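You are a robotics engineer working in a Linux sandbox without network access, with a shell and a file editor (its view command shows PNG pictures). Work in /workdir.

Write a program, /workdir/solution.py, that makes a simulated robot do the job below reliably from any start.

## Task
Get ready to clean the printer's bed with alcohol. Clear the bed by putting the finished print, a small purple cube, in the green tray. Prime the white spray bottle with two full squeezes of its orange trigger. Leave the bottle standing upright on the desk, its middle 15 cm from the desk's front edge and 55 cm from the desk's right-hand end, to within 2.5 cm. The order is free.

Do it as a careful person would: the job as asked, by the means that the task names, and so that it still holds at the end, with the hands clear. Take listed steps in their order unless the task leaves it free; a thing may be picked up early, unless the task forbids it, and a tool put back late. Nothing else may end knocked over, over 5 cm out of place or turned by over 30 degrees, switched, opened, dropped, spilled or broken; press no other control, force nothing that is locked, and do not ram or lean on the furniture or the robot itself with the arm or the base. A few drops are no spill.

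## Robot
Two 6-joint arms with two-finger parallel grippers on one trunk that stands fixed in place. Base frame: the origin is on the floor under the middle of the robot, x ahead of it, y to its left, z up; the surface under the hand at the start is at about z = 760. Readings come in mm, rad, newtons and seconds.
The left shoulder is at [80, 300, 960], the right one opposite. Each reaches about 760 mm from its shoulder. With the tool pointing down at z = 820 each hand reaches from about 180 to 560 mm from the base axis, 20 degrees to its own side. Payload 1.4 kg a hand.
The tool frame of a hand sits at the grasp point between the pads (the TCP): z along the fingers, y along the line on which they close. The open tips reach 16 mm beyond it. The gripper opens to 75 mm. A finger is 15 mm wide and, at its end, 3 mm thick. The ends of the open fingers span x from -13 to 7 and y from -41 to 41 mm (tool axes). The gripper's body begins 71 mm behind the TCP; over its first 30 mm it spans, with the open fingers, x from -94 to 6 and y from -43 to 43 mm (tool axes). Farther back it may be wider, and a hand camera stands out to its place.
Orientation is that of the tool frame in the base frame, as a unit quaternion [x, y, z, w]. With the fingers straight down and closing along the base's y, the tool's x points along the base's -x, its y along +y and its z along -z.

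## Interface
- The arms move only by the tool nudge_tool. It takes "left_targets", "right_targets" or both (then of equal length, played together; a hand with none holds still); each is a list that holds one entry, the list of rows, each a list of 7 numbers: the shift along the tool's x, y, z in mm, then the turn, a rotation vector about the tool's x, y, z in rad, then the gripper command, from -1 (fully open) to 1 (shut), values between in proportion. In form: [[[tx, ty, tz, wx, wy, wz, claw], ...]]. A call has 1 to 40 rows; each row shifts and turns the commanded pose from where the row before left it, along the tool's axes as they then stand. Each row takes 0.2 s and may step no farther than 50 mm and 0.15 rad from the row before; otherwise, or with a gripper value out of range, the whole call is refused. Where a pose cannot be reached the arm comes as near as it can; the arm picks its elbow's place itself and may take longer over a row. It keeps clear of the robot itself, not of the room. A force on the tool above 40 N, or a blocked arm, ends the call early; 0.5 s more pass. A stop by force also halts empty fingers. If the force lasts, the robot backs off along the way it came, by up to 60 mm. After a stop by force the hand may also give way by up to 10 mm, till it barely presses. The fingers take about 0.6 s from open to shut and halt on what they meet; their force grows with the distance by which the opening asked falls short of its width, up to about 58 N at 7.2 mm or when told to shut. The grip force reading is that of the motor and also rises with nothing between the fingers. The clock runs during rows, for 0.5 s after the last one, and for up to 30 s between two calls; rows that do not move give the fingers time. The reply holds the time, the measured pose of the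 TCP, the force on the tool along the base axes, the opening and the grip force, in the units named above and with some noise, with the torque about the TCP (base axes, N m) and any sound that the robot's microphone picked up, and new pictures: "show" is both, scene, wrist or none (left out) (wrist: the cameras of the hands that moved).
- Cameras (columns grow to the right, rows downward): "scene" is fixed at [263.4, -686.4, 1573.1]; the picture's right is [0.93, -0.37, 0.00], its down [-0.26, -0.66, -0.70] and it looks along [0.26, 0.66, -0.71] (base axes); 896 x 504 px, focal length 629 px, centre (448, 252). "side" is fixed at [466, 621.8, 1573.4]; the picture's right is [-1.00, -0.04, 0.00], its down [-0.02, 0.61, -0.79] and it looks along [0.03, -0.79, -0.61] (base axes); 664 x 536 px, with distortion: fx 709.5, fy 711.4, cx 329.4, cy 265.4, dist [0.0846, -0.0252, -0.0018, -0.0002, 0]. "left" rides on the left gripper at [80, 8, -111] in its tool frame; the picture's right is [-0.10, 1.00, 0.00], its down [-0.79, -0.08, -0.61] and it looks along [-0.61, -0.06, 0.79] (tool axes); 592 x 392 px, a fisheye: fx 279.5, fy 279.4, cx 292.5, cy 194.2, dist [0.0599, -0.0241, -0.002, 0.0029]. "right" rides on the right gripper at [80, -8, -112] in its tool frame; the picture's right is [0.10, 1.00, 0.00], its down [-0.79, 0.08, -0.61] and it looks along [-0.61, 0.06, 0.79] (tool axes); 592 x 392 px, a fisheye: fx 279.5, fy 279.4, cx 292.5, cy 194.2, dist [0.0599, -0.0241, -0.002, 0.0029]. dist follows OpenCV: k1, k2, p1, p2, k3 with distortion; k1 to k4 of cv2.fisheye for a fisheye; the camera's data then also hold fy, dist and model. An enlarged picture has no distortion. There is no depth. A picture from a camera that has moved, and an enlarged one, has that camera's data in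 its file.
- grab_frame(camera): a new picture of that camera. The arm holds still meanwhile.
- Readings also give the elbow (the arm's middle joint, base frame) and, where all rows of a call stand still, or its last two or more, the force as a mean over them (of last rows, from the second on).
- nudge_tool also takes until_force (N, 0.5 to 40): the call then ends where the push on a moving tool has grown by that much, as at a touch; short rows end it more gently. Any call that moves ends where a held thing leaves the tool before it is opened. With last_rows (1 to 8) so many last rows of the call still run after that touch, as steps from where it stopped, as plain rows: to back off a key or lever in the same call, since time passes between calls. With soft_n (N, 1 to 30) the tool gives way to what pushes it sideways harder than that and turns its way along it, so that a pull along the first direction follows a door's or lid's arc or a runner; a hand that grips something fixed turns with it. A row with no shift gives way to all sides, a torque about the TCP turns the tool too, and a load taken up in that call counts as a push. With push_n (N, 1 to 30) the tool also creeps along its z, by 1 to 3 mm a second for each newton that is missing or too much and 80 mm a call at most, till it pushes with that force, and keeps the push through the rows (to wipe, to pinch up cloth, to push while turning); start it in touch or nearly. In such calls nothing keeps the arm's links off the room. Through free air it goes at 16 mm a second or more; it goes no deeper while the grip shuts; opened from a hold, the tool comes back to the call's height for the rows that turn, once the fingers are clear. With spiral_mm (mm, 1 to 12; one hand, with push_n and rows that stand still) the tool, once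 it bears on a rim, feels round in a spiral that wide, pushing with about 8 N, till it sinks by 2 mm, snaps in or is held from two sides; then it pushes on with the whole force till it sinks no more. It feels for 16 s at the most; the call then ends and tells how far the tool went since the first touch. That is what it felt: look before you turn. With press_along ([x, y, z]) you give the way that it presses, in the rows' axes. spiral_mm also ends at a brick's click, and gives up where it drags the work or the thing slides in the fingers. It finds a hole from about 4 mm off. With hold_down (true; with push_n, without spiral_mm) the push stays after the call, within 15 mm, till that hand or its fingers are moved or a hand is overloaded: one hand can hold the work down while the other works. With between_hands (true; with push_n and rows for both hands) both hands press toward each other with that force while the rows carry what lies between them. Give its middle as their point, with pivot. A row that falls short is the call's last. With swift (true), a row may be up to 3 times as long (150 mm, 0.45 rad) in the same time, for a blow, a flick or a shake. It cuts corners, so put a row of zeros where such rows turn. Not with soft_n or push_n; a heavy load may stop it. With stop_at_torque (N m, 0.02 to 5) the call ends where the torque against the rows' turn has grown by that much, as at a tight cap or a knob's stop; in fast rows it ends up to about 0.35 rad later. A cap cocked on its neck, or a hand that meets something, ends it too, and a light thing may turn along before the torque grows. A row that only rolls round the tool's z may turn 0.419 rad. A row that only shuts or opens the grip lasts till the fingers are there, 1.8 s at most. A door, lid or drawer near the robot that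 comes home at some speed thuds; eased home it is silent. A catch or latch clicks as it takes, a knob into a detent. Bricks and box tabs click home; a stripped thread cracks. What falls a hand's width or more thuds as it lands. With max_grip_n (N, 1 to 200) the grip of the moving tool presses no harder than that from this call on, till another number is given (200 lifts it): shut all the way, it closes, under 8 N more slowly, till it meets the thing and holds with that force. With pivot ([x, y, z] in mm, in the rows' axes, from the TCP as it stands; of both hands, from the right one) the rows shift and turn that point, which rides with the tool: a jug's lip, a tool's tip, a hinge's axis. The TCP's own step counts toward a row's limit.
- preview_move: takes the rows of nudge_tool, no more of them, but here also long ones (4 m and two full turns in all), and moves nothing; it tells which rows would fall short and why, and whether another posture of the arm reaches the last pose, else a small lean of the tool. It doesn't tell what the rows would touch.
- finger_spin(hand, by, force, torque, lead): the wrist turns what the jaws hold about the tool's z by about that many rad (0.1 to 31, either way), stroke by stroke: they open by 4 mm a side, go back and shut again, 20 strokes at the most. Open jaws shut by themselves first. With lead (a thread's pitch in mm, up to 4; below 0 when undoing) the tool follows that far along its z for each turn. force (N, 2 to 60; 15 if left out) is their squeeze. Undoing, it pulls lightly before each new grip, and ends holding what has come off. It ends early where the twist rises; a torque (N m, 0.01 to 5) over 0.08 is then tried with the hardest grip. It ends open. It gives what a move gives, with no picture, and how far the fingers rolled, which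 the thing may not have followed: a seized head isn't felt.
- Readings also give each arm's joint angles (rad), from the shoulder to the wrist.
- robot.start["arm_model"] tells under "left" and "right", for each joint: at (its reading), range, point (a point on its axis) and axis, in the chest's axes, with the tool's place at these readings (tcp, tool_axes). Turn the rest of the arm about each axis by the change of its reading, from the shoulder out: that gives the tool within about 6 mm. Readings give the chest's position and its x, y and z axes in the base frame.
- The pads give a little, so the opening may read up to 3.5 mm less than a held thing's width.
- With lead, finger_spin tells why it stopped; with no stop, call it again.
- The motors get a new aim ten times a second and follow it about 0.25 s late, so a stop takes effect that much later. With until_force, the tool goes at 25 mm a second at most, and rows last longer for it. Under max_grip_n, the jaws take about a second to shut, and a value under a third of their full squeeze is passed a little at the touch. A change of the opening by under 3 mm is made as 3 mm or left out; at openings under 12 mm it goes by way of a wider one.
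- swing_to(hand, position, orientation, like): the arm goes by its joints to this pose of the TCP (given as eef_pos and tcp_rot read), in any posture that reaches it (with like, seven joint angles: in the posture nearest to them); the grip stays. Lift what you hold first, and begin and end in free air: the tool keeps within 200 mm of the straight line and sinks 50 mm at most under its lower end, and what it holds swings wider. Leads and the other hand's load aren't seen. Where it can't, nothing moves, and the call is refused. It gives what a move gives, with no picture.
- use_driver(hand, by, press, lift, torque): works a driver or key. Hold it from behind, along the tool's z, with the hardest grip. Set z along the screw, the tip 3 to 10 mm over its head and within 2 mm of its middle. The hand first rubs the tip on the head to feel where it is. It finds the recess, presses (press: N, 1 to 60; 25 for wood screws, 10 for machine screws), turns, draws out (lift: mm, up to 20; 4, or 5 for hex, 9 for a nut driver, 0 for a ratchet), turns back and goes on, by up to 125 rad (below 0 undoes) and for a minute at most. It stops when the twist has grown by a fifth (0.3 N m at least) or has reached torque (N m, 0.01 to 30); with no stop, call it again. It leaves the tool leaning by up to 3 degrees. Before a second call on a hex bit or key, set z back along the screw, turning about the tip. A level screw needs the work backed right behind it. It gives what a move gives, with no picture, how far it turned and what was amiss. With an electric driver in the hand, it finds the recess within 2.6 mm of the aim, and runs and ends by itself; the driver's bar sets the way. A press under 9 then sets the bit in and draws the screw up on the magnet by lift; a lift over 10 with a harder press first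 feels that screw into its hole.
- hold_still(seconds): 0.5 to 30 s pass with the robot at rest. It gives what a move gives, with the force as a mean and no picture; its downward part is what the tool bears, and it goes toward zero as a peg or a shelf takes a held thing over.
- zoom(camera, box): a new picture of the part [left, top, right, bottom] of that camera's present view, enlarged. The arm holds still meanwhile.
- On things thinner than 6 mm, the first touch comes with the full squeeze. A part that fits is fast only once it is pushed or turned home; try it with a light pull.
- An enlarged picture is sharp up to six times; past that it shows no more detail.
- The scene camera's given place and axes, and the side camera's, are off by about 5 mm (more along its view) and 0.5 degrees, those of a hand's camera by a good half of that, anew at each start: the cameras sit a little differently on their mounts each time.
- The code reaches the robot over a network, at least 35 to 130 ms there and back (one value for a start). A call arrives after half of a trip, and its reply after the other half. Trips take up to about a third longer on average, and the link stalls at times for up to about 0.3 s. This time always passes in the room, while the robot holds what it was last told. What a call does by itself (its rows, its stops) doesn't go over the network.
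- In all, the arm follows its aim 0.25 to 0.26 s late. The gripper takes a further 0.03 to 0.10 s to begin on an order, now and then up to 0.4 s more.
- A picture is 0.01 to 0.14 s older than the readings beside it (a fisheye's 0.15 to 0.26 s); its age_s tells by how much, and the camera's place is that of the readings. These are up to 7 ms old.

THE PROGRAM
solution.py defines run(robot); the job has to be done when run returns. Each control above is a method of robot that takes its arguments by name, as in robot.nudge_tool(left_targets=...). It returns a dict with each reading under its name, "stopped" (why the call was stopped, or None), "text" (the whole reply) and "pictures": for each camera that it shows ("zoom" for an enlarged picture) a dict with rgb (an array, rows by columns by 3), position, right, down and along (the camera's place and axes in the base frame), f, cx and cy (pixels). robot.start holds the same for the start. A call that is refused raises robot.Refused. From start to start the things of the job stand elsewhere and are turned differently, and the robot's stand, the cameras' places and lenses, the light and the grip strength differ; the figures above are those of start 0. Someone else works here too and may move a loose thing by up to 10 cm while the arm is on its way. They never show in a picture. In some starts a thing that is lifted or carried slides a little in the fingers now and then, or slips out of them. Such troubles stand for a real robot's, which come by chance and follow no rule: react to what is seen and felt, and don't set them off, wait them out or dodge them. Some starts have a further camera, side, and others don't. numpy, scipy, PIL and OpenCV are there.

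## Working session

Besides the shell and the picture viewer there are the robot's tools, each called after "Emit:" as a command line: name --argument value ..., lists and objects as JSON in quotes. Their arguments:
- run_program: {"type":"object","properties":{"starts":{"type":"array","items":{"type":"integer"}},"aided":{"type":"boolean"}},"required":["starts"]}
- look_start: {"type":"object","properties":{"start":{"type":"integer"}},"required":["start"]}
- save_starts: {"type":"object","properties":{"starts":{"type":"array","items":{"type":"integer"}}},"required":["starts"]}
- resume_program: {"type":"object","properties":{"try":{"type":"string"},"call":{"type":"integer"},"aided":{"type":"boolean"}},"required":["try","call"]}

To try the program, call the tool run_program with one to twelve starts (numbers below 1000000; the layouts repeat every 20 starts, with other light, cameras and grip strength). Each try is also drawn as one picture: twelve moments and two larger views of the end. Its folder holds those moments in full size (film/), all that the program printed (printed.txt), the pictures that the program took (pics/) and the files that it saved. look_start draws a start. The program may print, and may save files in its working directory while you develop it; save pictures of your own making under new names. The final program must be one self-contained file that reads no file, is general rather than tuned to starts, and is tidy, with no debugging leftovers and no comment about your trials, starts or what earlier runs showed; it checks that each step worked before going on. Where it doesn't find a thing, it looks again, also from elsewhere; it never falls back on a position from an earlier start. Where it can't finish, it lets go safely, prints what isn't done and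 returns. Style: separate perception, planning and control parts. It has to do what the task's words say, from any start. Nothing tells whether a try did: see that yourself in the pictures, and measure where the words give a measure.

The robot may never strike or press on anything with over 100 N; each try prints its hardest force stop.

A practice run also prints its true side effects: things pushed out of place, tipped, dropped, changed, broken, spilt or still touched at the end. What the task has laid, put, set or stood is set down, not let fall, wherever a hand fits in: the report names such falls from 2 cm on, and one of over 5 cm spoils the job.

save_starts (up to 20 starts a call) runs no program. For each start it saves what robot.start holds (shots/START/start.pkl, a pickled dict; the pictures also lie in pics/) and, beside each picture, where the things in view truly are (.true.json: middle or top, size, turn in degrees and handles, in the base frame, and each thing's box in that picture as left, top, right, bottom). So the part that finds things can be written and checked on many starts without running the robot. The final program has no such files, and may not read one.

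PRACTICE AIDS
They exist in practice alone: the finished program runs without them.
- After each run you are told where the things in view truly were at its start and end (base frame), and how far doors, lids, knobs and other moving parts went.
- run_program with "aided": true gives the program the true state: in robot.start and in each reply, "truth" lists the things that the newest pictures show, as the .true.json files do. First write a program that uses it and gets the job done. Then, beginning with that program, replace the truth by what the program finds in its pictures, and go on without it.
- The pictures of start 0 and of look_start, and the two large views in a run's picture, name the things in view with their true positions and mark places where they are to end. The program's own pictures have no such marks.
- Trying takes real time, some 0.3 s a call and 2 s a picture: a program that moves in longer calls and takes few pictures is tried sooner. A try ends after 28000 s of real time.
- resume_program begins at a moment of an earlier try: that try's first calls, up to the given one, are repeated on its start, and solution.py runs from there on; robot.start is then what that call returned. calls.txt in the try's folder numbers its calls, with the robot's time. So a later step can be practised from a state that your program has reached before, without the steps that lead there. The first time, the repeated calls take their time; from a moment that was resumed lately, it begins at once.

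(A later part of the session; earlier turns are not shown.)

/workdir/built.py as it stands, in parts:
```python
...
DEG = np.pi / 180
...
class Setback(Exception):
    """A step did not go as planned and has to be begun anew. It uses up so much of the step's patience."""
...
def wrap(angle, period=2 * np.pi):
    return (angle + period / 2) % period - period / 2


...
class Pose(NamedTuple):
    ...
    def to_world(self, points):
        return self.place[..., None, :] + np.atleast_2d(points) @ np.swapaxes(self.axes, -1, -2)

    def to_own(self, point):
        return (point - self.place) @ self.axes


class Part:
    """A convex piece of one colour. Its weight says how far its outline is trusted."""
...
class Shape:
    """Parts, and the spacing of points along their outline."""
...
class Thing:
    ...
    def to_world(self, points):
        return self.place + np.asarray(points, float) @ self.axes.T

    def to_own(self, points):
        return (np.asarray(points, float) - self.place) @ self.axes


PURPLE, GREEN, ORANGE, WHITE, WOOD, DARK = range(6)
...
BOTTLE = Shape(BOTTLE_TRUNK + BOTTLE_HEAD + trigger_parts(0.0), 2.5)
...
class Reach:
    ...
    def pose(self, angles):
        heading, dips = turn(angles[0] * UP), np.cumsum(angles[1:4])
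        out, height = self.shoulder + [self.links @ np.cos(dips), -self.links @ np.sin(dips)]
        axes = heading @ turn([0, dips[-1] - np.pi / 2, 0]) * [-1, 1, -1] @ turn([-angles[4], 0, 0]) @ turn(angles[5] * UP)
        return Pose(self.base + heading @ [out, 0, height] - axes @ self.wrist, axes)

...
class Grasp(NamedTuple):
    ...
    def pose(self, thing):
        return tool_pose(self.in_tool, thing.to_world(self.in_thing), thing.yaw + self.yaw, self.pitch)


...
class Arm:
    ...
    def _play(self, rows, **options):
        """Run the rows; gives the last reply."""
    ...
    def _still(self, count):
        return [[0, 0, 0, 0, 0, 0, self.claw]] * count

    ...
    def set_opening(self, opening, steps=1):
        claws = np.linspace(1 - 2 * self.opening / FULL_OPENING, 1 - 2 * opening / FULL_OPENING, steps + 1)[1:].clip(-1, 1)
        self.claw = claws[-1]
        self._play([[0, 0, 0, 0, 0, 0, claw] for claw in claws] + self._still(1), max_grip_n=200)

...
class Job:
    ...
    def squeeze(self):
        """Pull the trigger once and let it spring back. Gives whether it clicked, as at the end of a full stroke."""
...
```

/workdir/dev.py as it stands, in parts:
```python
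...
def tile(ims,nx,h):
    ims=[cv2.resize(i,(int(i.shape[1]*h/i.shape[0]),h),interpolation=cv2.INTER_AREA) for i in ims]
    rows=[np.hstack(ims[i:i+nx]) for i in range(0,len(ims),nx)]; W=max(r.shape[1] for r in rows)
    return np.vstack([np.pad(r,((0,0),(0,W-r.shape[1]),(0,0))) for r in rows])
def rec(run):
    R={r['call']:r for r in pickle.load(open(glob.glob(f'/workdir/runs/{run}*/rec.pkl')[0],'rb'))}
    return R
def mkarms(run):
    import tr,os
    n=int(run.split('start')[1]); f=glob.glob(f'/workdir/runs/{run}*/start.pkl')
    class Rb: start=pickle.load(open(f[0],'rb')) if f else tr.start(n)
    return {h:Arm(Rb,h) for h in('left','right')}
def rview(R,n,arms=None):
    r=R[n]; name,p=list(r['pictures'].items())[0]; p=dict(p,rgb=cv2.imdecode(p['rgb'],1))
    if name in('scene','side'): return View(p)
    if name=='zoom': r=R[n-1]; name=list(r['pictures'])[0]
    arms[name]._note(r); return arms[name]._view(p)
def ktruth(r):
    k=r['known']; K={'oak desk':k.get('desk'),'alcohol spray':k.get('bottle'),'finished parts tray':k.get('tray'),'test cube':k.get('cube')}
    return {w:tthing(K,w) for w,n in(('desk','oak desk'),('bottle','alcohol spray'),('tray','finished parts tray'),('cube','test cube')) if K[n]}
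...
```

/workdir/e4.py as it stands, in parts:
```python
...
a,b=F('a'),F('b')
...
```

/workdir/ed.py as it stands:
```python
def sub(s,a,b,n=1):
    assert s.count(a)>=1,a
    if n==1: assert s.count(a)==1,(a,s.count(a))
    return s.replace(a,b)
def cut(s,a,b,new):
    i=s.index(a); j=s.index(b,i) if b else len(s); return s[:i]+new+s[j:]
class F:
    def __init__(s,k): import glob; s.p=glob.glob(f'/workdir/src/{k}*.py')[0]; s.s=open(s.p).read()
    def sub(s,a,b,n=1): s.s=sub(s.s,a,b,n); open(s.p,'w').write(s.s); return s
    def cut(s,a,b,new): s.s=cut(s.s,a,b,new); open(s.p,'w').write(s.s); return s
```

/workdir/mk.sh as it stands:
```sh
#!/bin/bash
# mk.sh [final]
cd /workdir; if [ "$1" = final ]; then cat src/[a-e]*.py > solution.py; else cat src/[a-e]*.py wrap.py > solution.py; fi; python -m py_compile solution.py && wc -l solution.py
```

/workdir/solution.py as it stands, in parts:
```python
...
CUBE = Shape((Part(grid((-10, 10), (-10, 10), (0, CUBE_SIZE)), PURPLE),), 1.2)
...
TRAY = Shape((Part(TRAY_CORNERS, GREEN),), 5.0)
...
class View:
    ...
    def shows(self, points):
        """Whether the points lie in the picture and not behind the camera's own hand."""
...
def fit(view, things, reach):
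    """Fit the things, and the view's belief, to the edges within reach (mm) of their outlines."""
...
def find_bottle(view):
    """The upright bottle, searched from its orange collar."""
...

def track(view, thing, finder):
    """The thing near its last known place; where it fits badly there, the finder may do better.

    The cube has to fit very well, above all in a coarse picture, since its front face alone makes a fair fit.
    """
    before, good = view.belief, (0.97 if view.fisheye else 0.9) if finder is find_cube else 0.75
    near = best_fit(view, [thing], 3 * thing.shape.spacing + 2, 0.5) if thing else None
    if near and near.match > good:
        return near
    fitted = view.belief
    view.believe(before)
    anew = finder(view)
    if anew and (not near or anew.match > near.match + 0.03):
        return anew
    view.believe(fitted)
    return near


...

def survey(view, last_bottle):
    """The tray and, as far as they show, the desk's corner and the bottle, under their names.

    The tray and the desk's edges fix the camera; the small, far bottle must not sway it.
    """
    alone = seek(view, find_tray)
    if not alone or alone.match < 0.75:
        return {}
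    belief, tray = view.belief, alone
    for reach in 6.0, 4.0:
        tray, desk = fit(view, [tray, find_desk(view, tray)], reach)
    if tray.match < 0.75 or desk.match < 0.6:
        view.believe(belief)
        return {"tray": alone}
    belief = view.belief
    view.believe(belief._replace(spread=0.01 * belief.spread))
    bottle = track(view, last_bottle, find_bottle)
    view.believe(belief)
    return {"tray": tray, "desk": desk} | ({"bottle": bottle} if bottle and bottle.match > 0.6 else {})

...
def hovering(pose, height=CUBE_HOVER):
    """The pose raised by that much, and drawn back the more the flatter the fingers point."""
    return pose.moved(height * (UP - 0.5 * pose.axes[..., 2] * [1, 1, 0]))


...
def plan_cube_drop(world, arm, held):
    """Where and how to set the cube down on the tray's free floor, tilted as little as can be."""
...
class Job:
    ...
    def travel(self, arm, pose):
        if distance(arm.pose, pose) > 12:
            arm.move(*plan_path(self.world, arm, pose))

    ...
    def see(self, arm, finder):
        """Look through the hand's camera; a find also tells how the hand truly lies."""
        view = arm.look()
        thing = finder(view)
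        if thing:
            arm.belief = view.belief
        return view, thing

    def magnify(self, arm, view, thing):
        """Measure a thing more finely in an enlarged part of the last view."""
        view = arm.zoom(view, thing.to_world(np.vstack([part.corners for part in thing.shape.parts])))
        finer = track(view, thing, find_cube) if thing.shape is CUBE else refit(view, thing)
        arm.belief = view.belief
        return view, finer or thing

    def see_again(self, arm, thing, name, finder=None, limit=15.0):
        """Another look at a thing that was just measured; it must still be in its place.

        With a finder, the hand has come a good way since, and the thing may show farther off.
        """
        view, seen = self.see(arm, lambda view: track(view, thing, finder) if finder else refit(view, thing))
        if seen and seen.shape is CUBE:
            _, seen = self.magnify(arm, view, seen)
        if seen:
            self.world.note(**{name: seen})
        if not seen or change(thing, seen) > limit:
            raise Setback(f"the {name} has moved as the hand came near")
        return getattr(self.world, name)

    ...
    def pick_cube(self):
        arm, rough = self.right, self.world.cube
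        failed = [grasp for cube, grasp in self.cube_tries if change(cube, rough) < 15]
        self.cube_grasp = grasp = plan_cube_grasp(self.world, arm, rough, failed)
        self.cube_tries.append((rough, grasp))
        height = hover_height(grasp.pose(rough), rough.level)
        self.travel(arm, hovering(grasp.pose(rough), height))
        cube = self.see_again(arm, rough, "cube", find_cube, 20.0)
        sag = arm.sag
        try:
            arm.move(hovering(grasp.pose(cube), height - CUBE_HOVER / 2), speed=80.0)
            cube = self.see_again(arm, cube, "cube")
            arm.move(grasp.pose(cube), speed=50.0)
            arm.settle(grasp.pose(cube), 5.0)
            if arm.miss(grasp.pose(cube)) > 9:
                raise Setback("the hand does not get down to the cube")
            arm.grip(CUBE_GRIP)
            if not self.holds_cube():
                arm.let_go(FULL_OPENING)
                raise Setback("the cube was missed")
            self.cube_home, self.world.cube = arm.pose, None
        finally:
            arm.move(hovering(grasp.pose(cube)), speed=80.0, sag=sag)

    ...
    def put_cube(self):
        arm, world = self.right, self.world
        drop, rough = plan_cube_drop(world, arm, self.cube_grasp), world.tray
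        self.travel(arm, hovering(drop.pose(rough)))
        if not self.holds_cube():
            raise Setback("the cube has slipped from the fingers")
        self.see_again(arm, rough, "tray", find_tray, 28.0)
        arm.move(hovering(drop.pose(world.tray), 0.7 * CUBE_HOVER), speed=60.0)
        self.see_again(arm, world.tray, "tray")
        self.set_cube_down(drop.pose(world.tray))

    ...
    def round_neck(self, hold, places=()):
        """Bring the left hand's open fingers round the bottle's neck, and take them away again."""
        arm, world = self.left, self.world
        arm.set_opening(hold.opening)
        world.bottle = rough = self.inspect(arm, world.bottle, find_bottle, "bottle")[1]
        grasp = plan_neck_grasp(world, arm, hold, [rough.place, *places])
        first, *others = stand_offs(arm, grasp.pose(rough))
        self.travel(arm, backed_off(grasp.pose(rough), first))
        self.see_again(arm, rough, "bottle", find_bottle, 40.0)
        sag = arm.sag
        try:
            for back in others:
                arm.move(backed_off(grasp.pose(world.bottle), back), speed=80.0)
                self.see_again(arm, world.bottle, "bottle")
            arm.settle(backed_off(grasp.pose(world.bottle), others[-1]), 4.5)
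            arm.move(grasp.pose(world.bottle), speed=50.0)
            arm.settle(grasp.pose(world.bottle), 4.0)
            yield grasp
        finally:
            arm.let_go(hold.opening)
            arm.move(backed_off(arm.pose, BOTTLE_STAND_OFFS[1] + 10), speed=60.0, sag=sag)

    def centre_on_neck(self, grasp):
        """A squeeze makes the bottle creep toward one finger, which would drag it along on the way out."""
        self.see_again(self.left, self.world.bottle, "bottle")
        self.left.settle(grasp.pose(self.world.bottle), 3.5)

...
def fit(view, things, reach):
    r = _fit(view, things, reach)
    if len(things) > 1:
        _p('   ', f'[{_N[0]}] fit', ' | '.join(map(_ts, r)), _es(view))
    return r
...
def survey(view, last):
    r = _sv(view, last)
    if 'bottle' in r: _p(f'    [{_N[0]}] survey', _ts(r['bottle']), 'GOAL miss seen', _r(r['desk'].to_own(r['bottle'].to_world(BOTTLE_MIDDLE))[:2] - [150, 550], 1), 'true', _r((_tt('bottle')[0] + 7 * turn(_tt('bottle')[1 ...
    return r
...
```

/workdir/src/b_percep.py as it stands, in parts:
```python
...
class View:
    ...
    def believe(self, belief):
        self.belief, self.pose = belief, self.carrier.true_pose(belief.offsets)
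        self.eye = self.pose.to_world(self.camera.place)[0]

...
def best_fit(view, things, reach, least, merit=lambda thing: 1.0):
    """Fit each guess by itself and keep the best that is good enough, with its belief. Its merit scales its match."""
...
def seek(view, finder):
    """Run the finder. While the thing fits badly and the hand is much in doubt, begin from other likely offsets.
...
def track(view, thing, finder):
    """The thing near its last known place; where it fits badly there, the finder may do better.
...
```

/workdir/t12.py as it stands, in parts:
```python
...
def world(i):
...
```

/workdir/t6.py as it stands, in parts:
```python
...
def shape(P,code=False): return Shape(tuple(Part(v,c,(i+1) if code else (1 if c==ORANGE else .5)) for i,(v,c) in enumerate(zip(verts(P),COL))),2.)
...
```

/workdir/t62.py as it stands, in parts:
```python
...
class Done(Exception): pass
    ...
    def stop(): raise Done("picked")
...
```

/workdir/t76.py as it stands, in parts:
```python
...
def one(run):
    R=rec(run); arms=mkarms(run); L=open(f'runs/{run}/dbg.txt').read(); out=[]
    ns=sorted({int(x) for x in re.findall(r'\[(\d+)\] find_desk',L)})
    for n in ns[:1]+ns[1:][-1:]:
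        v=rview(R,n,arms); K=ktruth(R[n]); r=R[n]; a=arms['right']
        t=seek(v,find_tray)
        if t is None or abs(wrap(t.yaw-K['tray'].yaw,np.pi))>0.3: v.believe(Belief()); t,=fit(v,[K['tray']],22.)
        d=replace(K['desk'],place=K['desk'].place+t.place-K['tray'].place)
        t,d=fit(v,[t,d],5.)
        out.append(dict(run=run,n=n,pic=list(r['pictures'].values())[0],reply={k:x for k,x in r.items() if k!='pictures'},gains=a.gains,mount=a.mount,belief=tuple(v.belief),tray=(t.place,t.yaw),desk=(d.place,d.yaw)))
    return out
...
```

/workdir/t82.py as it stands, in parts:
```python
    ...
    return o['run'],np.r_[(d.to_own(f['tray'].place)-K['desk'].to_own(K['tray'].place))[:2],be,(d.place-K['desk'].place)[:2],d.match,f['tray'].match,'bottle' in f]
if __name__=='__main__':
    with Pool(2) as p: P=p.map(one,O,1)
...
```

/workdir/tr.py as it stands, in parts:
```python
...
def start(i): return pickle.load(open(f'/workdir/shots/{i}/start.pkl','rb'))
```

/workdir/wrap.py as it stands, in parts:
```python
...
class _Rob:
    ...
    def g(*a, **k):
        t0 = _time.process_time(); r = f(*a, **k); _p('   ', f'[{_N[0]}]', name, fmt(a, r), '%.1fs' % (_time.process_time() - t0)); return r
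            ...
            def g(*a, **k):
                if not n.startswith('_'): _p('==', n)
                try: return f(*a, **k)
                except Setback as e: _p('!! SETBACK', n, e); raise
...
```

```bash
cd /workdir && cat > t85.py <<'E'
import glob,re,sys,collections,numpy as np
A=[]
for d in sorted(sum((glob.glob(f'/workdir/runs/{a}*') for a in sys.argv[1:]),[])):
    for s in open(d+'/dbg.txt').read().split('== squeeze')[1:]:
        s=re.split(r'again|== |!! ',s)[0]
        if 'stopped' in s: continue
        v=[(float(a),float(b)) for a,b in re.findall(r' w([\d.]+) g([\d.]+)',s)]
        A.append((*v[0],*v[1],*v[2]))
A=np.array(A); np.set_printoptions(precision=1,suppress=True); print(len(A)); print(np.percentile(A,[0,3,10,50,90,97,100],axis=0)); print(np.percentile(A[:,2]-A[:,4],[0,3,50,97,100]))
E
python t85.py 024 025 026 027 030; grep -h "left the tool" runs/0[23]*/dbg.txt | grep -v SETBACK | sed 's/.*stopped/stopped/' | sort | uniq -c
```

```text
83
[[62.6  0.  51.1 20.1 50.7 34.9]
 [62.7  0.  51.3 21.7 51.  39.8]
 [62.9  0.  51.5 23.1 51.1 42. ]
 [63.   0.4 51.8 27.4 51.5 52.6]
 [63.2  1.2 52.  33.8 51.8 57. ]
 [63.4  1.9 52.2 36.2 51.9 58.7]
 [63.4  2.7 52.4 39.9 52.1 59.5]]
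[0.  0.  0.3 0.5 0.5]
      2 stopped (left hand): the held thing left the tool; the commanded pose is now the measured one 
      1 stopped in row 1 (left hand): the held thing left the tool; the commanded pose is now the measured one heard: click
      6 stopped in row 2 (left hand): the held thing left the tool; the commanded pose is now the measured one heard: click
```

```bash
cd /workdir && python - <<'E'
from ed import F
a=F('a')
a.sub('''class Missing(Setback):''','''class LostHold(Setback):
    """The robot has stopped because what it held has left the fingers."""


class Missing(Setback):''')
d=F('d')
d.sub('''        raise Setback(f"the {self.side} arm was {reason}")''','''        raise (LostHold if "left the tool" in reason else Setback)(f"the {self.side} arm was {reason}")''')
d.sub('''    def set_opening(self, opening, steps=1):
''','''    def set_opening(self, opening, steps=1):
        """Move the fingers there. A trigger that gives way may read as a lost hold; they then go on."""
''')
d.sub('''        self._play([[0, 0, 0, 0, 0, 0, claw] for claw in claws] + self._still(1), max_grip_n=200)
''','''        try:
            self._play([[0, 0, 0, 0, 0, 0, claw] for claw in claws] + self._still(1), max_grip_n=200)
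        except LostHold:
            self._play(self._still(2), max_grip_n=200)
''')
e=F('e')
e.cut('# The fingers just touch the trigger','NEAR_GOAL =','''# The fingers just touch the trigger, then press it home with half and with full force.
TOUCH_OPENING, PRESS_OPENING, HOME_OPENING = 63.0, 48.5, 45.0
# The trigger's stop holds the fingers this far apart. If they get nearer, it is sliding off them.
STOP_OPENINGS = (50.3, 52.6)
''')
e.cut('    def squeeze(self):','        arm.set_opening(TOUCH_OPENING, steps=3)','''    def squeeze(self):
        """Pull the trigger once and let it spring back. Gives whether it clicked and came to its stop."""
        arm, clicks, (least, most) = self.left, self.left.clicks, STOP_OPENINGS
        try:
            arm.set_opening(TOUCH_OPENING)
            arm.set_opening(PRESS_OPENING, steps=3)
            if arm.opening > least:
                arm.set_opening(HOME_OPENING)
        finally:
            full = arm.clicks > clicks and least < arm.opening < most
            self.squeezes += full
''')
E
./mk.sh; for s in 69 71 72; do grep -B6 "SETBACK see_again\|SETBACK pick_cube" runs/030_start$s/dbg.txt | grep "T cube\|zoom\|SETBACK" | sed 's/ E([^)]*)([^)]*)//' | cut -c1-150; grep "T cube" runs/030_start$s/dbg.txt | head -2; done; grep -n "plan_path" runs/030_start67/dbg.txt | cut -c1-120; cat t66.py | head -20
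```

```text
1774 solution.py
      T cube [718.0, -288.0, 918.0] -144.0 tilt 0
      T cube [721.0, -307.0, 918.0] -147.0 tilt 0
    [15] zoom cube(723 -310 908) y33 m1.00 err(2 -3 -0) y-0
!! SETBACK pick_cube the cube has moved as the hand came near
      T cube [718.0, -288.0, 918.0] -144.0 tilt 0
      T cube [721.0, -307.0, 918.0] -147.0 tilt 0
      T cube [622.0, -219.0, 918.0] 113.0 tilt 0
    [17] zoom cube(631 -221 908) y24 m1.00 err(9 -2 0) y1
!! SETBACK pick_cube the cube has moved as the hand came near
      T cube [622.0, -219.0, 918.0] 113.0 tilt 0
      T cube [621.0, -217.0, 918.0] 114.0 tilt 0
      T cube [686.0, -194.0, 918.0] -166.0 tilt 0
    [16] zoom cube(693 -193 908) y14 m0.99 err(7 1 -0) y-0
!! SETBACK pick_cube the cube has moved as the hand came near
      T cube [686.0, -194.0, 918.0] -166.0 tilt 0
      T cube [687.0, -194.0, 918.0] -166.0 tilt 0
22:    [5] plan_path (421 -230 1010) c178 m21 0.0s
32:    [10] plan_path (516 -224 1005) c179 m21 0.0s
40:    [13] plan_path (612 -222 975) c34 m20 0.0s
58:    [22] plan_path (534 -228 963) (534 -228 833) c11 m14 0.7s
83:    [31] plan_path (482 -222 861) (425 -223 1010) c-3 m18 0.8s
89:    [34] plan_path (293 -246 1019) c170 m17 0.0s
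95:    [36] plan_path (340 162 1006) c118 m89 0.0s
100:    [38] plan_path (394 65 912) c49 m38 0.0s
130:    [52] plan_path (380 123 958) (336 167 1006) c21 m44 0.8s
135:    [54] plan_path (405 68 912) c49 m37 0.0s
165:    [67] plan_path (376 175 987) (330 270 1060) c22 m44 0.8s
179:    [72] plan_path (344 164 1006) c120 m90 0.0s
190:    [74] plan_path (409 87 906) c45 m23 0.0s
267:    [103] plan_path (358 1 904) (330 270 1060) c14 m44 0.8s
281:    [107] plan_path (425 -225 1010) c121 m19 0.0s
287:    [110] plan_path (296 -239 1019) c114 m18 0.0s
import glob,re,numpy as np
for d in sorted(glob.glob('runs/02[0-6]_*')):
    try: L=open(d+'/dbg.txt').read().split('\n')
    except: continue
    if '== squeeze' not in L: continue
    i=max(k for k,l in enumerate(L) if l=='== squeeze'); j=next((k for k in range(i,len(L)) if L[k]=='== place_bottle'),len(L))
    i0=min(k for k,l in enumerate(L) if l=='== squeeze')
    w=next((k for k in range(i,j) if re.search(r' l n[5-9] d\(',L[k])),None)
    if w is None: continue
    P=lambda l: [float(x) for x in re.findall(r'-?\d+\.?\d*',l)]
    pre=[P(l) for l in L[i0:w] if ' T bottle' in l]; post=[P(l) for l in L[w:j] if ' T bottle' in l]
    if not pre: continue
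    s=f"{d[5:]} walk {np.subtract(pre[-1],pre[0])[[0,1,3]]} tilt {pre[-1][4]:.0f} max {max(p[4] for p in pre):.0f}"
    if post:
        e=np.subtract(post[-1],pre[-1])[[0,1,3]]
        if np.abs(e).max()>1.5: print(s,'drag',e)
    elif pre[-1][4]>0: print(s)
print(len(glob.glob('runs/02[0-6]_*')))
```

```bash
cd /workdir && cat > t86.py <<'E'
import glob,re,sys
for d in sorted(sum((glob.glob(f'/workdir/runs/{a}*') for a in sys.argv[1:]),[])):
    L=open(d+'/dbg.txt').read().split('\n'); cur=None; out=[]; mark=None
    for l in L+['== end']:
        if ' T bottle' in l: v=[float(x) for x in re.findall(r'-?\d+\.?\d*',l)]; cur=(v[0],v[1],v[3])
        tag=l[3:8] if l.startswith('== ') and l[3:] in('squeeze','prime_bottle','carry_bottle','place_bottle','end') else 'grip' if "'max_grip_n': 40.0" in l else 'set' if "'max_grip_n': 200" in l and out and out[-1].startswith('grip') else None
        if tag: out.append(tag+(' %.0f,%.0f,%.0f'%cur if cur and cur!=mark else '')); mark=cur
    print(d.split('/')[-1][4:],'|'.join(out))
E
python t86.py 030 027_start62
```

```text
start62 prime|squee|squee 599,250,89|prime 589,237,72|place|carry|grip|set 527,34,73|place 523,37,72|end
start60 prime|squee|squee 682,70,89|prime 673,61,75|place|carry|grip|set 521,43,72|place|end
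start61 prime|squee|squee 669,33,89|place 668,28,88|carry|grip|set 528,-9,87|place 528,-8,86|end
start66 prime|squee|squee 511,226,87|place 510,221,85|carry|grip 511,221,84|set 515,205,67|place 506,207,67|carry|grip|set 534,40,67|place 532,43,65|end
start67 prime|squee|prime 485,86,86|squee|prime 484,83,86|place|carry|grip 485,84,84|set 479,-11,82|place 479,-10,81|end
start68 prime|squee|squee 616,53,90|place 615,45,88|carry|grip|set 526,37,87|place 527,37,87|end
start69 prime|squee|squee 626,134,89|place 624,129,88|carry|grip|set 586,-10,87|place 587,-9,87|end
start71 prime|squee|squee 508,148,90|place 507,143,89|carry|grip 507,144,89|set 478,34,89|place 478,36,89|end
start72 prime|squee|squee 628,116,88|place 627,113,87|carry|grip|set 525,37,87|place 526,38,88|end
start73 prime|squee|squee 636,127,89|place 635,123,87|carry|grip 635,124,85|set 532,43,85|place 533,44,85|end
start76 prime|squee|prime 601,189,86|squee 601,190,85|prime 600,189,82|place|carry|grip|set 476,34,82|place 476,34,81|end
```

```bash
cd /workdir && f() { grep -v "miss (\|find_\|plan_" runs/$1/dbg.txt| sed 's/ E([^)]*)([^)]*)//; s/; the commanded pose.*one//; s/{.max_grip_n.: 200}//' ; }; f 030_start60 | awk '/== squeeze/{n++} n==2{print; if(++k>32) exit}' | cut -c1-150; echo; f 030_start66 | awk '/max_grip_n.: 40/{n++} n==1{print; if(++k>40) exit}' | cut -c1-130
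```

```text
== squeeze
  55 99.1 l n2 d(0 0 0) -> (676.1 60.9 918.5) y2 p3 F(3 -3 -2) w63.1 g0.6  
  56 100.8 l n4 d(0 0 0) -> (676.1 63.4 917.8) y2 p3 F(2 -2 -0) w51.1 g20.1   heard: click
      T trig 20.0
      T bottle [682.0, 67.0, 873.0] 88.0 tilt 1
  57 102.0 l n2 d(0 0 0) -> (676.2 63.6 917.9) y2 p3 F(4 -3 1) w50.7 g34.9  
  58 103.5 l n4 d(0 0 0) -> (676.3 61.7 917.9) y2 p3 F(2 -1 -2) w62.9 g0.6  
      T trig -0.0
      T bottle [681.0, 67.0, 874.0] 88.0 tilt 3
  59 104.7 l n2 d(0 0 0) -> (675.9 60.9 918.0) y2 p3 F(2 -2 -2) w75.0 g0.7  
      T bottle [681.0, 63.0, 873.0] 88.0 tilt 1
== centre_on_neck
!! SETBACK centre_on_neck the bottle has moved as the hand came near
  61 107.4 l n4 d(0 0 0) -> (675.9 60.8 918.1) y2 p3 F(3 -1 -3) w75.0 g0.0  
  62 109.4 l n7 d(-65 -1 -6) -> (611.6 61.2 913.2) y2 p3 F(4 -3 -2) w74.9 g0.1  
      T bottle [673.0, 61.0, 872.0] 75.0 tilt 0
!! SETBACK prime_bottle the bottle has moved as the hand came near
== prime_bottle
== place_bottle
== overview
  63 114.3 l n21 d(-196 211 240) -> (327.1 267.1 1063.1) y2 p48 F(-0 -1 -2) w74.9 g0.1  
  64 115.8 r n2 d(0 0 0) -> (342.0 -187.5 1019.9) y1 p72 F(2 1 2) w13.9 g0.2  
    [65] fit tray(534 -303 760) y11 m0.99 err(2 3 -0) y-0 | desk(382 -507 760) y-0 m0.86 err(2 3 0) y-0
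    [65] fit tray(534 -303 760) y11 m0.99 err(2 3 -0) y-0 | desk(382 -506 760) y-0 m0.86 err(2 4 0) y-0
    [65] survey bottle(683 75 760) y263 m0.92 err(8 5 0) y8 GOAL miss seen (150.0 24.7) true (143.6 23.4)
== carry_bottle
  66 122.2 l n2 d(0 0 0) -> (326.8 267.0 1064.0) y2 p48 F(1 -1 -0) w48.8 g0.2  
== sightings
  67 125.7 l n14 d(175 -170 -56) -> (523.2 132.4 1004.6) y-17 p45 F(-6 2 -2) w48.8 g0.2  
  68 126.5 l n1 d(0 0 0) -> (523.2 132.4 1004.7) y-17 p45 F(-5 2 -2) w48.8 g0.0  
  70 131.9 l n9 d(97 -53 -49) -> (592.7 85.9 917.7) y-16 p3 F(-4 2 3) w48.8 g0.0  
    [71] again bottle(677 64 760) y252 m0.70 err(1 -7 0) y-3 axis(-30.9 0.7 78.8)
  72 136.3 l n4 d(33 -7 -4) -> (625.1 75.3 919.8) y-18 p2 F(-5 2 1) w48.8 g0.1  

  80 137.3 l n3 d(0 0 0) -> (505.6 225.8 917.0) y-6 p3 F(-3 1 1) w31.6 g32.9 {'max_grip_n': 40.0} 
      T bottle [510.0, 221.0, 872.0] 84.0 tilt 0
  81 138.2 swing (513 224 958) -> (503.7 226.0 919.4) F(2 0 -2) w31.6 g33.4  
      T bottle [507.0, 221.0, 873.0] 84.0 tilt 2
  82 139.0 swing (515 226 968) -> (504.2 227.5 920.0) F(2 -1 -8) w31.6 g33.2  
      T bottle [506.0, 221.0, 873.0] 84.0 tilt 2
  83 139.8 swing (515 223 975) -> (503.9 225.8 920.2) F(1 0 -6) w31.6 g33.2  
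  84 140.5 swing (516 223 981) -> (504.9 225.6 925.2) F(-2 0 -5) w31.6 g33.2  
      T bottle [508.0, 221.0, 878.0] 84.0 tilt 1
  85 141.3 swing (516 223 983) -> (504.7 225.7 926.6) F(1 0 -8) w31.6 g33.3  
      T bottle [508.0, 221.0, 879.0] 84.0 tilt 1
  86 142.2 swing (518 207 976) -> (508.5 210.8 934.7) F(-2 1 -1) w33.1 g1.3  
      T bottle [510.0, 207.0, 873.0] 67.0 tilt 4
  87 143.0 swing (519 205 954) -> (511.5 209.4 936.3) F(-5 1 2) w33.1 g32.1  
      T bottle [514.0, 205.0, 874.0] 67.0 tilt 4
  88 143.8 swing (517 206 942) -> (513.0 208.7 935.9) F(-4 0 0) w33.1 g31.7  
      T bottle [515.0, 205.0, 874.0] 67.0 tilt 5
  89 144.5 swing (511 207 928) -> (512.6 208.4 935.4) F(-0 -0 2) w33.1 g31.4  
  90 145.3 swing (509 210 920) -> (512.8 210.0 935.3) F(0 -0 -0) w33.1 g31.9  
  91 146.1 swing (507 211 911) -> (512.8 210.3 934.8) F(-1 -1 2) w33.1 g32.0  
  92 147.5 l n4 d(0 0 0) -> (512.9 210.1 935.6) y-6 p-1 F(0 -0 0) w37.8 g0.1   left hand out of reach, approached as far as the ar
      T bottle [514.0, 204.0, 873.0] 67.0 tilt 4
  93 148.3 swing (513 210 936) -> (512.9 210.0 935.6) F(0 1 0) w37.8 g0.0  
  94 149.5 l n2 d(0 0 0) -> (512.8 210.1 935.1) y-6 p-1 F(0 0 1) w48.8 g0.0  
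      T bottle [513.0, 202.0, 873.0] 67.0 tilt 5
  95 151.5 l n7 d(-62 5 3) -> (452.4 214.7 933.5) y-6 p-0 F(2 1 -3) w49.1 g0.1  
      T bottle [506.0, 207.0, 872.0] 67.0 tilt 0
!! SETBACK carry_bottle the bottle has slipped in the fingers
!! SETBACK place_bottle the bottle has slipped in the fingers
== place_bottle
== overview
  96 155.4 l n13 d(-48 46 171) -> (329.1 270.0 1066.7) y1 p48 F(-1 -2 -3) w49.1 g0.1  
  97 156.2 l n1 d(0 0 0) -> (329.2 270.1 1066.8) y1 p48 F(-2 -1 -3) w49.1 g0.1  
  98 157.1 r n2 d(0 0 0) -> (341.6 -191.0 1019.2) y2 p71 F(1 0 -1) w14.0 g0.1  
    [99] fit tray(540 -302 760) y44 m0.97 err(1 -2 -0) y0 | desk(381 -513 760) y0 m0.88 err(1 -3 0) y0
    [99] fit tray(540 -302 760) y44 m0.97 err(1 -2 -0) y0 | desk(381 -513 760) y0 m0.88 err(1 -3 0) y0
    [99] survey bottle(509 212 760) y247 m0.89 err(-1 -4 0) y0 GOAL miss seen (-24.8 168.1) true (-23.0 169.3)
== carry_bottle
  100 163.9 l n2 d(0 0 0) -> (329.4 270.2 1067.2) y1 p48 F(-1 -0 -2) w49.1 g0.1  
== sightings
  101 165.4 l n4 d(13 -29 -48) -> (343.9 244.3 1020.3) y-10 p43 F(0 -1 1) w49.1 g0.1  
```

```bash
cd /workdir && export OMP_NUM_THREADS=1 && grep -n "again bottle" runs/030_start60/dbg.txt | sed 's/ E([^)]*)([^)]*)//' | head -7 | cut -c1-140; grep -h -A1 "== centre_on_neck" runs/030*/dbg.txt runs/027*/dbg.txt | grep -o " m[01]\.[0-9]*\|SETBACK" | sort | uniq -c | tr '\n' ' '; python - <<'E'
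from dev import *
R=rec('030_start60'); ims=[cv2.imdecode(list(R[n]['pictures'].values())[0]['rgb'],1)[::-1,::-1,::-1] for n in R if 40<n<62 and R[n].get('pictures')]
print([n for n in R if 40<n<62 and R[n].get('pictures')])
cv2.imwrite('v.png',tile(ims[-3:],3,392))
E
```

```text
107:    [41] again bottle(684 74 760) y268 m0.84 err(2 -9 0) y-2 axis(-22.8 14.3 85.2)
110:    [43] again bottle(684 77 760) y269 m0.79 err(2 -5 0) y-1 axis(-22.5 19.5 51.9)
113:    [45] again bottle(683 79 760) y269 m0.77 err(1 -4 0) y-1 axis(-22.3 15.0 22.3)
117:    [47] again bottle(682 79 760) y269 m0.57 err(-0 -3 0) y-1 axis(-21.7 16.5 -1.0)
130:    [53] again bottle(682 77 760) y268 m0.58 err(-0 -2 0) y-1 axis(-23.4 13.5 -2.1)
177:    [71] again bottle(677 64 760) y252 m0.70 err(1 -7 0) y-3 axis(-30.9 0.7 78.8)
180:    [73] again bottle(677 67 760) y254 m0.67 err(1 -3 -0) y-1 axis(-25.8 5.6 44.9)
      1  m0.54       1  m0.55       2  m0.57       1  m0.58       2  m0.60       3  m0.61       2  m0.62       3  m0.63       2  m0.64       1  m0.65       3  m0.66       3  m0.67       1  m0.68       2  m0.70       2  m0.71       1  m0.72       2  m0.73       2  m0.74       2  m0.75       1  m0.76       4  m0.77       1  m0.79       1  m0.81       1  m0.85       2 SETBACK [41, 43, 45, 47, 53, 60]
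```

View /workdir/v.png

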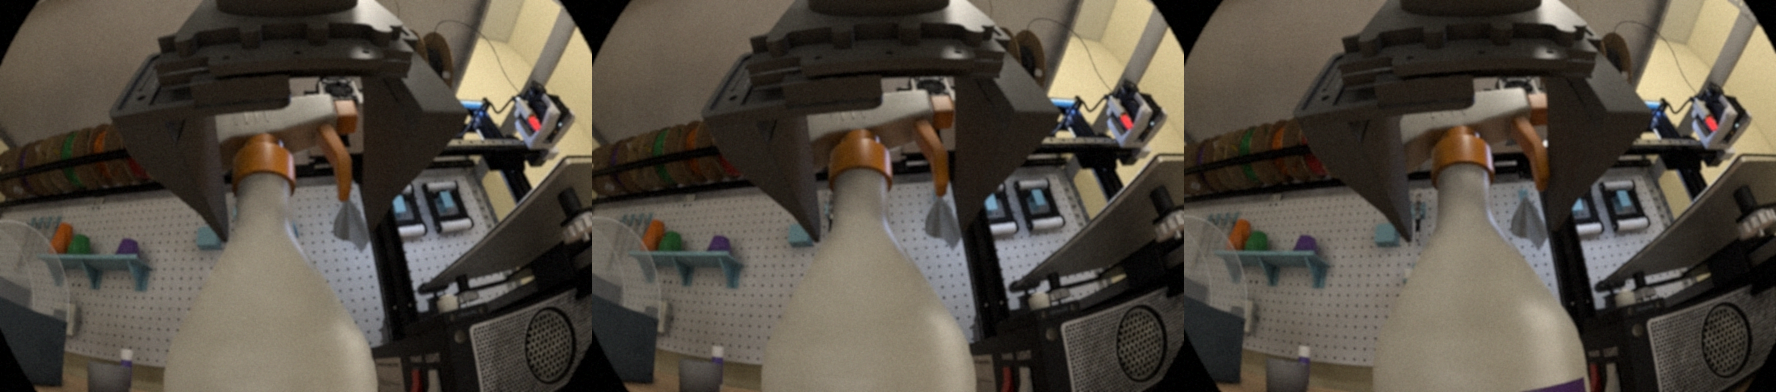

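```bash
cd /workdir && export OMP_NUM_THREADS=1 && cat > t87.py <<'E'
from dev import *
import re
from multiprocessing import Pool
def one(run):
    R=rec(run); arms=mkarms(run); L=open(f'runs/{run}/dbg.txt').read().split('\n'); a=arms['left']; out=[]
    i0=L.index('== prime_bottle'); i1=L.index('== place_bottle')
    ns=[n for n in R if 'left' in (R[n].get('pictures') or {})]
    calls=[int(l.split()[0]) for l in L[i0:i1] if re.match(r'  \d+ \d',l)]; b=None
    for n in [n for n in ns if calls[0]<=n<=calls[-1]]:
        v=rview(R,n,arms); T=ktruth(R[n])['bottle']; close=a.pose.to_own(T.to_world([0,0,173]))[2]<14
        if not close or b is None:
            t=track(v,b,find_bottle) if b else seek(v,find_bottle)
            if t: b=t; a.belief=v.belief
            continue
        B=v.belief; res=[]
        for shifts in (0,),(0,7),(-5,0,5,10):
            v.believe(B); t=best_fit(v,[replace(b,place=b.to_world([s,0,0])) for s in shifts],6.,0.05); res.append(t.match if t else 0)
        keep=v.belief; f=[]
        for d in (30,0,0),(-30,0,0),(0,30,0),(20,-20,0):
            v.believe(B); u=best_fit(v,[replace(b,place=b.to_world(np.add(d,[s,0,0]))) for s in (0,7)],6.,0.05); f.append(u.match if u else 0)
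        out.append((run,n,*np.round(res,2),round(max(f),2),round(b.to_own(t.place)[0],1),R[n]['known']['bottle']['tilt'])); b=t; a.belief=keep
    return out
if __name__=='__main__':
    runs=[f.split('/')[-2] for f in sorted(glob.glob('runs/027*/start.pkl')+glob.glob('runs/030*/start.pkl'))]
    with Pool(2) as p: O=sum(p.map(one,runs,1),[])
    print(len(O))
    for o in sorted(O,key=lambda o:o[2])[:8]: print(*o)
    print('false',sorted(float(o[5]) for o in O)[-8:]); print('creep',np.percentile([o[6] for o in O],[0,10,50,90,100]))
E
time python t87.py
```

```text
49
027_start62 69 0.44 0.63 0.61 0.28 5.5 2
027_start76 69 0.46 0.46 0.46 0.35 4.9 0
030_start60 60 0.48 0.48 0.48 0.32 3.7 1
030_start61 59 0.54 0.54 0.54 0.34 4.9 0
027_start61 90 0.57 0.57 0.57 0.29 2.7 0
027_start76 62 0.58 0.58 0.58 0.31 2.3 0
030_start60 47 0.58 0.59 0.61 0.31 -1.1 0
030_start60 53 0.58 0.59 0.59 0.39 3.1 0
false [0.35, 0.35, 0.36, 0.37, 0.37, 0.37, 0.38, 0.39]
creep [-1.3  -0.54  2.3   5.    7.1 ]
real	1m39.782s
user	3m3.912s
sys	0m1.416s
```

```bash
cd /workdir && export OMP_NUM_THREADS=1 && cat > t88.py <<'E'
from dev import *
import re
from multiprocessing import Pool
SH=[Shape(tuple(Part(p.corners,p.colour,p.weight if p.colour==ORANGE else w) for p in BOTTLE.parts),sp) for w,sp in((.5,2.5),(.12,2.5),(0,1.5))]
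def one(run):
    R=rec(run); arms=mkarms(run); L=open(f'runs/{run}/dbg.txt').read().split('\n'); a=arms['left']; out=[]
    i0=L.index('== prime_bottle'); i1=L.index('== place_bottle')
    ns=[n for n in R if 'left' in (R[n].get('pictures') or {})]
    calls=[int(l.split()[0]) for l in L[i0:i1] if re.match(r'  \d+ \d',l)]; b=None
    for n in [n for n in ns if calls[0]<=n<=calls[-1]]:
        v=rview(R,n,arms); T=ktruth(R[n])['bottle']; close=a.pose.to_own(T.to_world([0,0,173]))[2]<14
        if not close or b is None:
            t=track(v,b,find_bottle) if b else seek(v,find_bottle)
            if t: b=t; a.belief=v.belief
            continue
        B=v.belief; res=[]
        for k,S in enumerate(SH):
            v.believe(B); t=best_fit(v,[replace(b,shape=S,place=b.to_world([s,0,0])) for s in (0,7)],6.,0.05); ax=v.pose.to_own(t.to_world([15,0,173])); yaw=t.yaw
            if k==0: keep=v.belief; nb=t; ax0=ax
            f=[]
            for d in (30,0,0),(-30,0,0),(0,30,0),(20,-20,0):
                v.believe(B); u=best_fit(v,[replace(b,shape=S,place=b.to_world(np.add(d,[s,0,0]))) for s in (0,7)],6.,0.05); f.append(u.match if u else 0)
            res.append((t.match,max(f),*(ax-ax0),wrap(yaw-T.yaw)/DEG))
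        out.append(res); b=replace(nb,shape=BOTTLE); a.belief=keep
    return out
if __name__=='__main__':
    runs=[f.split('/')[-2] for f in sorted(glob.glob('runs/027*/start.pkl')+glob.glob('runs/030*/start.pkl'))]
    with Pool(2) as p: A=np.array(sum(p.map(one,runs,1),[]))
    np.set_printoptions(precision=2,suppress=True)
    for k in range(3): print(k,'true',np.sort(A[:,k,0])[:6],np.median(A[:,k,0]).round(2),'false',np.sort(A[:,k,1])[-4:],'diff',A[:,k,2:].mean(0),A[:,k,2:].std(0),np.abs(A[:,k,2:]).max(0))
E
time python t88.py
```

```text
0 true [0.46 0.46 0.54 0.57 0.58 0.58] 0.66 false [0.37 0.37 0.38 0.38] diff [ 0.    0.    0.   -0.68] [0.   0.   0.   0.61] [0.   0.   0.   1.61]
1 true [0.55 0.55 0.64 0.65 0.65 0.65] 0.74 false [0.51 0.52 0.53 0.54] diff [-0.47 -0.04  0.33 -0.65] [0.37 0.08 0.3  0.61] [1.57 0.31 1.05 2.06]
2 true [0.56 0.59 0.64 0.68 0.68 0.69] 0.76 false [0.63 0.63 0.65 0.66] diff [-0.85 -0.1   0.6  -0.47] [0.76 0.15 0.61 0.64] [3.62 0.68 2.81 1.97]
real	2m30.436s
user	4m34.273s
sys	0m1.326s
```

```bash
cd /workdir && python - <<'E'
from ed import F
b=F('b')
b.cut('def track(view','def survey(','''def track(view, thing):
    """The thing near its last known place, seen from a hand that has come a good way since.

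    Where it fits badly there, its finder may do better. The cube has to fit very well, above all
    in a coarse picture, since its front face alone makes a fair fit.
    """
    before, good = view.belief, (0.97 if view.fisheye else 0.9) if thing.shape is CUBE else 0.75
    near = best_fit(view, [thing], 3 * thing.shape.spacing + 2, 0.5)
    if near and near.match > good:
        return near
    fitted = view.belief
    view.believe(before)
    anew = {CUBE: find_cube, TRAY: find_tray, BOTTLE: find_bottle}[thing.shape](view)
    if anew and (not near or anew.match > near.match + 0.03):
        return anew
    view.believe(fitted)
    return near


def refit(view, thing):
    """The thing close to its last place, seen from a hand that has moved little since."""
    return best_fit(view, [thing], 6.0, 0.5)


def refit_between_fingers(view, bottle):
    """The bottle from so near that little of it shows. A squeeze may have made it creep toward its nozzle."""
    return best_fit(view, [replace(bottle, place=bottle.to_world([creep, 0, 0])) for creep in (0, 7)], 6.0, 0.42)


''')
b.sub('bottle = track(view, last_bottle, find_bottle)','bottle = track(view, last_bottle) if last_bottle else find_bottle(view)')
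e=F('e')
e.sub('track(view, thing, find_cube) if thing.shape is CUBE','track(view, thing) if thing.shape is CUBE')
e.cut('    def see_again(','        if seen and seen.shape is CUBE','''    def see_again(self, arm, name, measure=refit, limit=15.0):
        """Another look at a thing that was just measured; it must still be in its place."""
        thing = getattr(self.world, name)
        view, seen = self.see(arm, lambda view: measure(view, thing))
''')
e.sub('self.see_again(arm, rough, "cube", find_cube, 20.0)','self.see_again(arm, "cube", track, 20.0)')
e.sub('self.see_again(arm, cube, "cube")','self.see_again(arm, "cube")')
e.sub('''        drop, rough = plan_cube_drop(world, arm, self.cube_grasp), world.tray
        self.travel(arm, hovering(drop.pose(rough)))''','''        drop = plan_cube_drop(world, arm, self.cube_grasp)
        self.travel(arm, hovering(drop.pose(world.tray)))''')
e.sub('self.see_again(arm, rough, "tray", find_tray, 28.0)','self.see_again(arm, "tray", track, 28.0)')
e.sub('self.see_again(arm, world.tray, "tray")','self.see_again(arm, "tray")')
e.sub('self.see_again(arm, rough, "bottle", find_bottle, 40.0)','self.see_again(arm, "bottle", track, 40.0)')
e.sub('self.see_again(arm, world.bottle, "bottle")','self.see_again(arm, "bottle")')
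e.sub('self.see_again(self.left, self.world.bottle, "bottle")','self.see_again(self.left, "bottle", refit_between_fingers)')
E
grep -n "see_again\|track(" src/*.py | cut -c1-150; ./mk.sh; python -m pyflakes solution.py 2>/dev/null | head
```

```text
src/b_percep.py:480:def track(view, thing):
src/b_percep.py:525:    bottle = track(view, last_bottle) if last_bottle else find_bottle(view)
src/e_job.py:68:        finer = track(view, thing) if thing.shape is CUBE else refit(view, thing)
src/e_job.py:72:    def see_again(self, arm, name, measure=refit, limit=15.0):
src/e_job.py:157:        cube = self.see_again(arm, "cube", track, 20.0)
src/e_job.py:161:            cube = self.see_again(arm, "cube")
src/e_job.py:190:        self.see_again(arm, "tray", track, 28.0)
src/e_job.py:192:        self.see_again(arm, "tray")
src/e_job.py:227:        self.see_again(arm, "bottle", track, 40.0)
src/e_job.py:232:                self.see_again(arm, "bottle")
src/e_job.py:243:        self.see_again(self.left, "bottle", refit_between_fingers)
1778 solution.py
```

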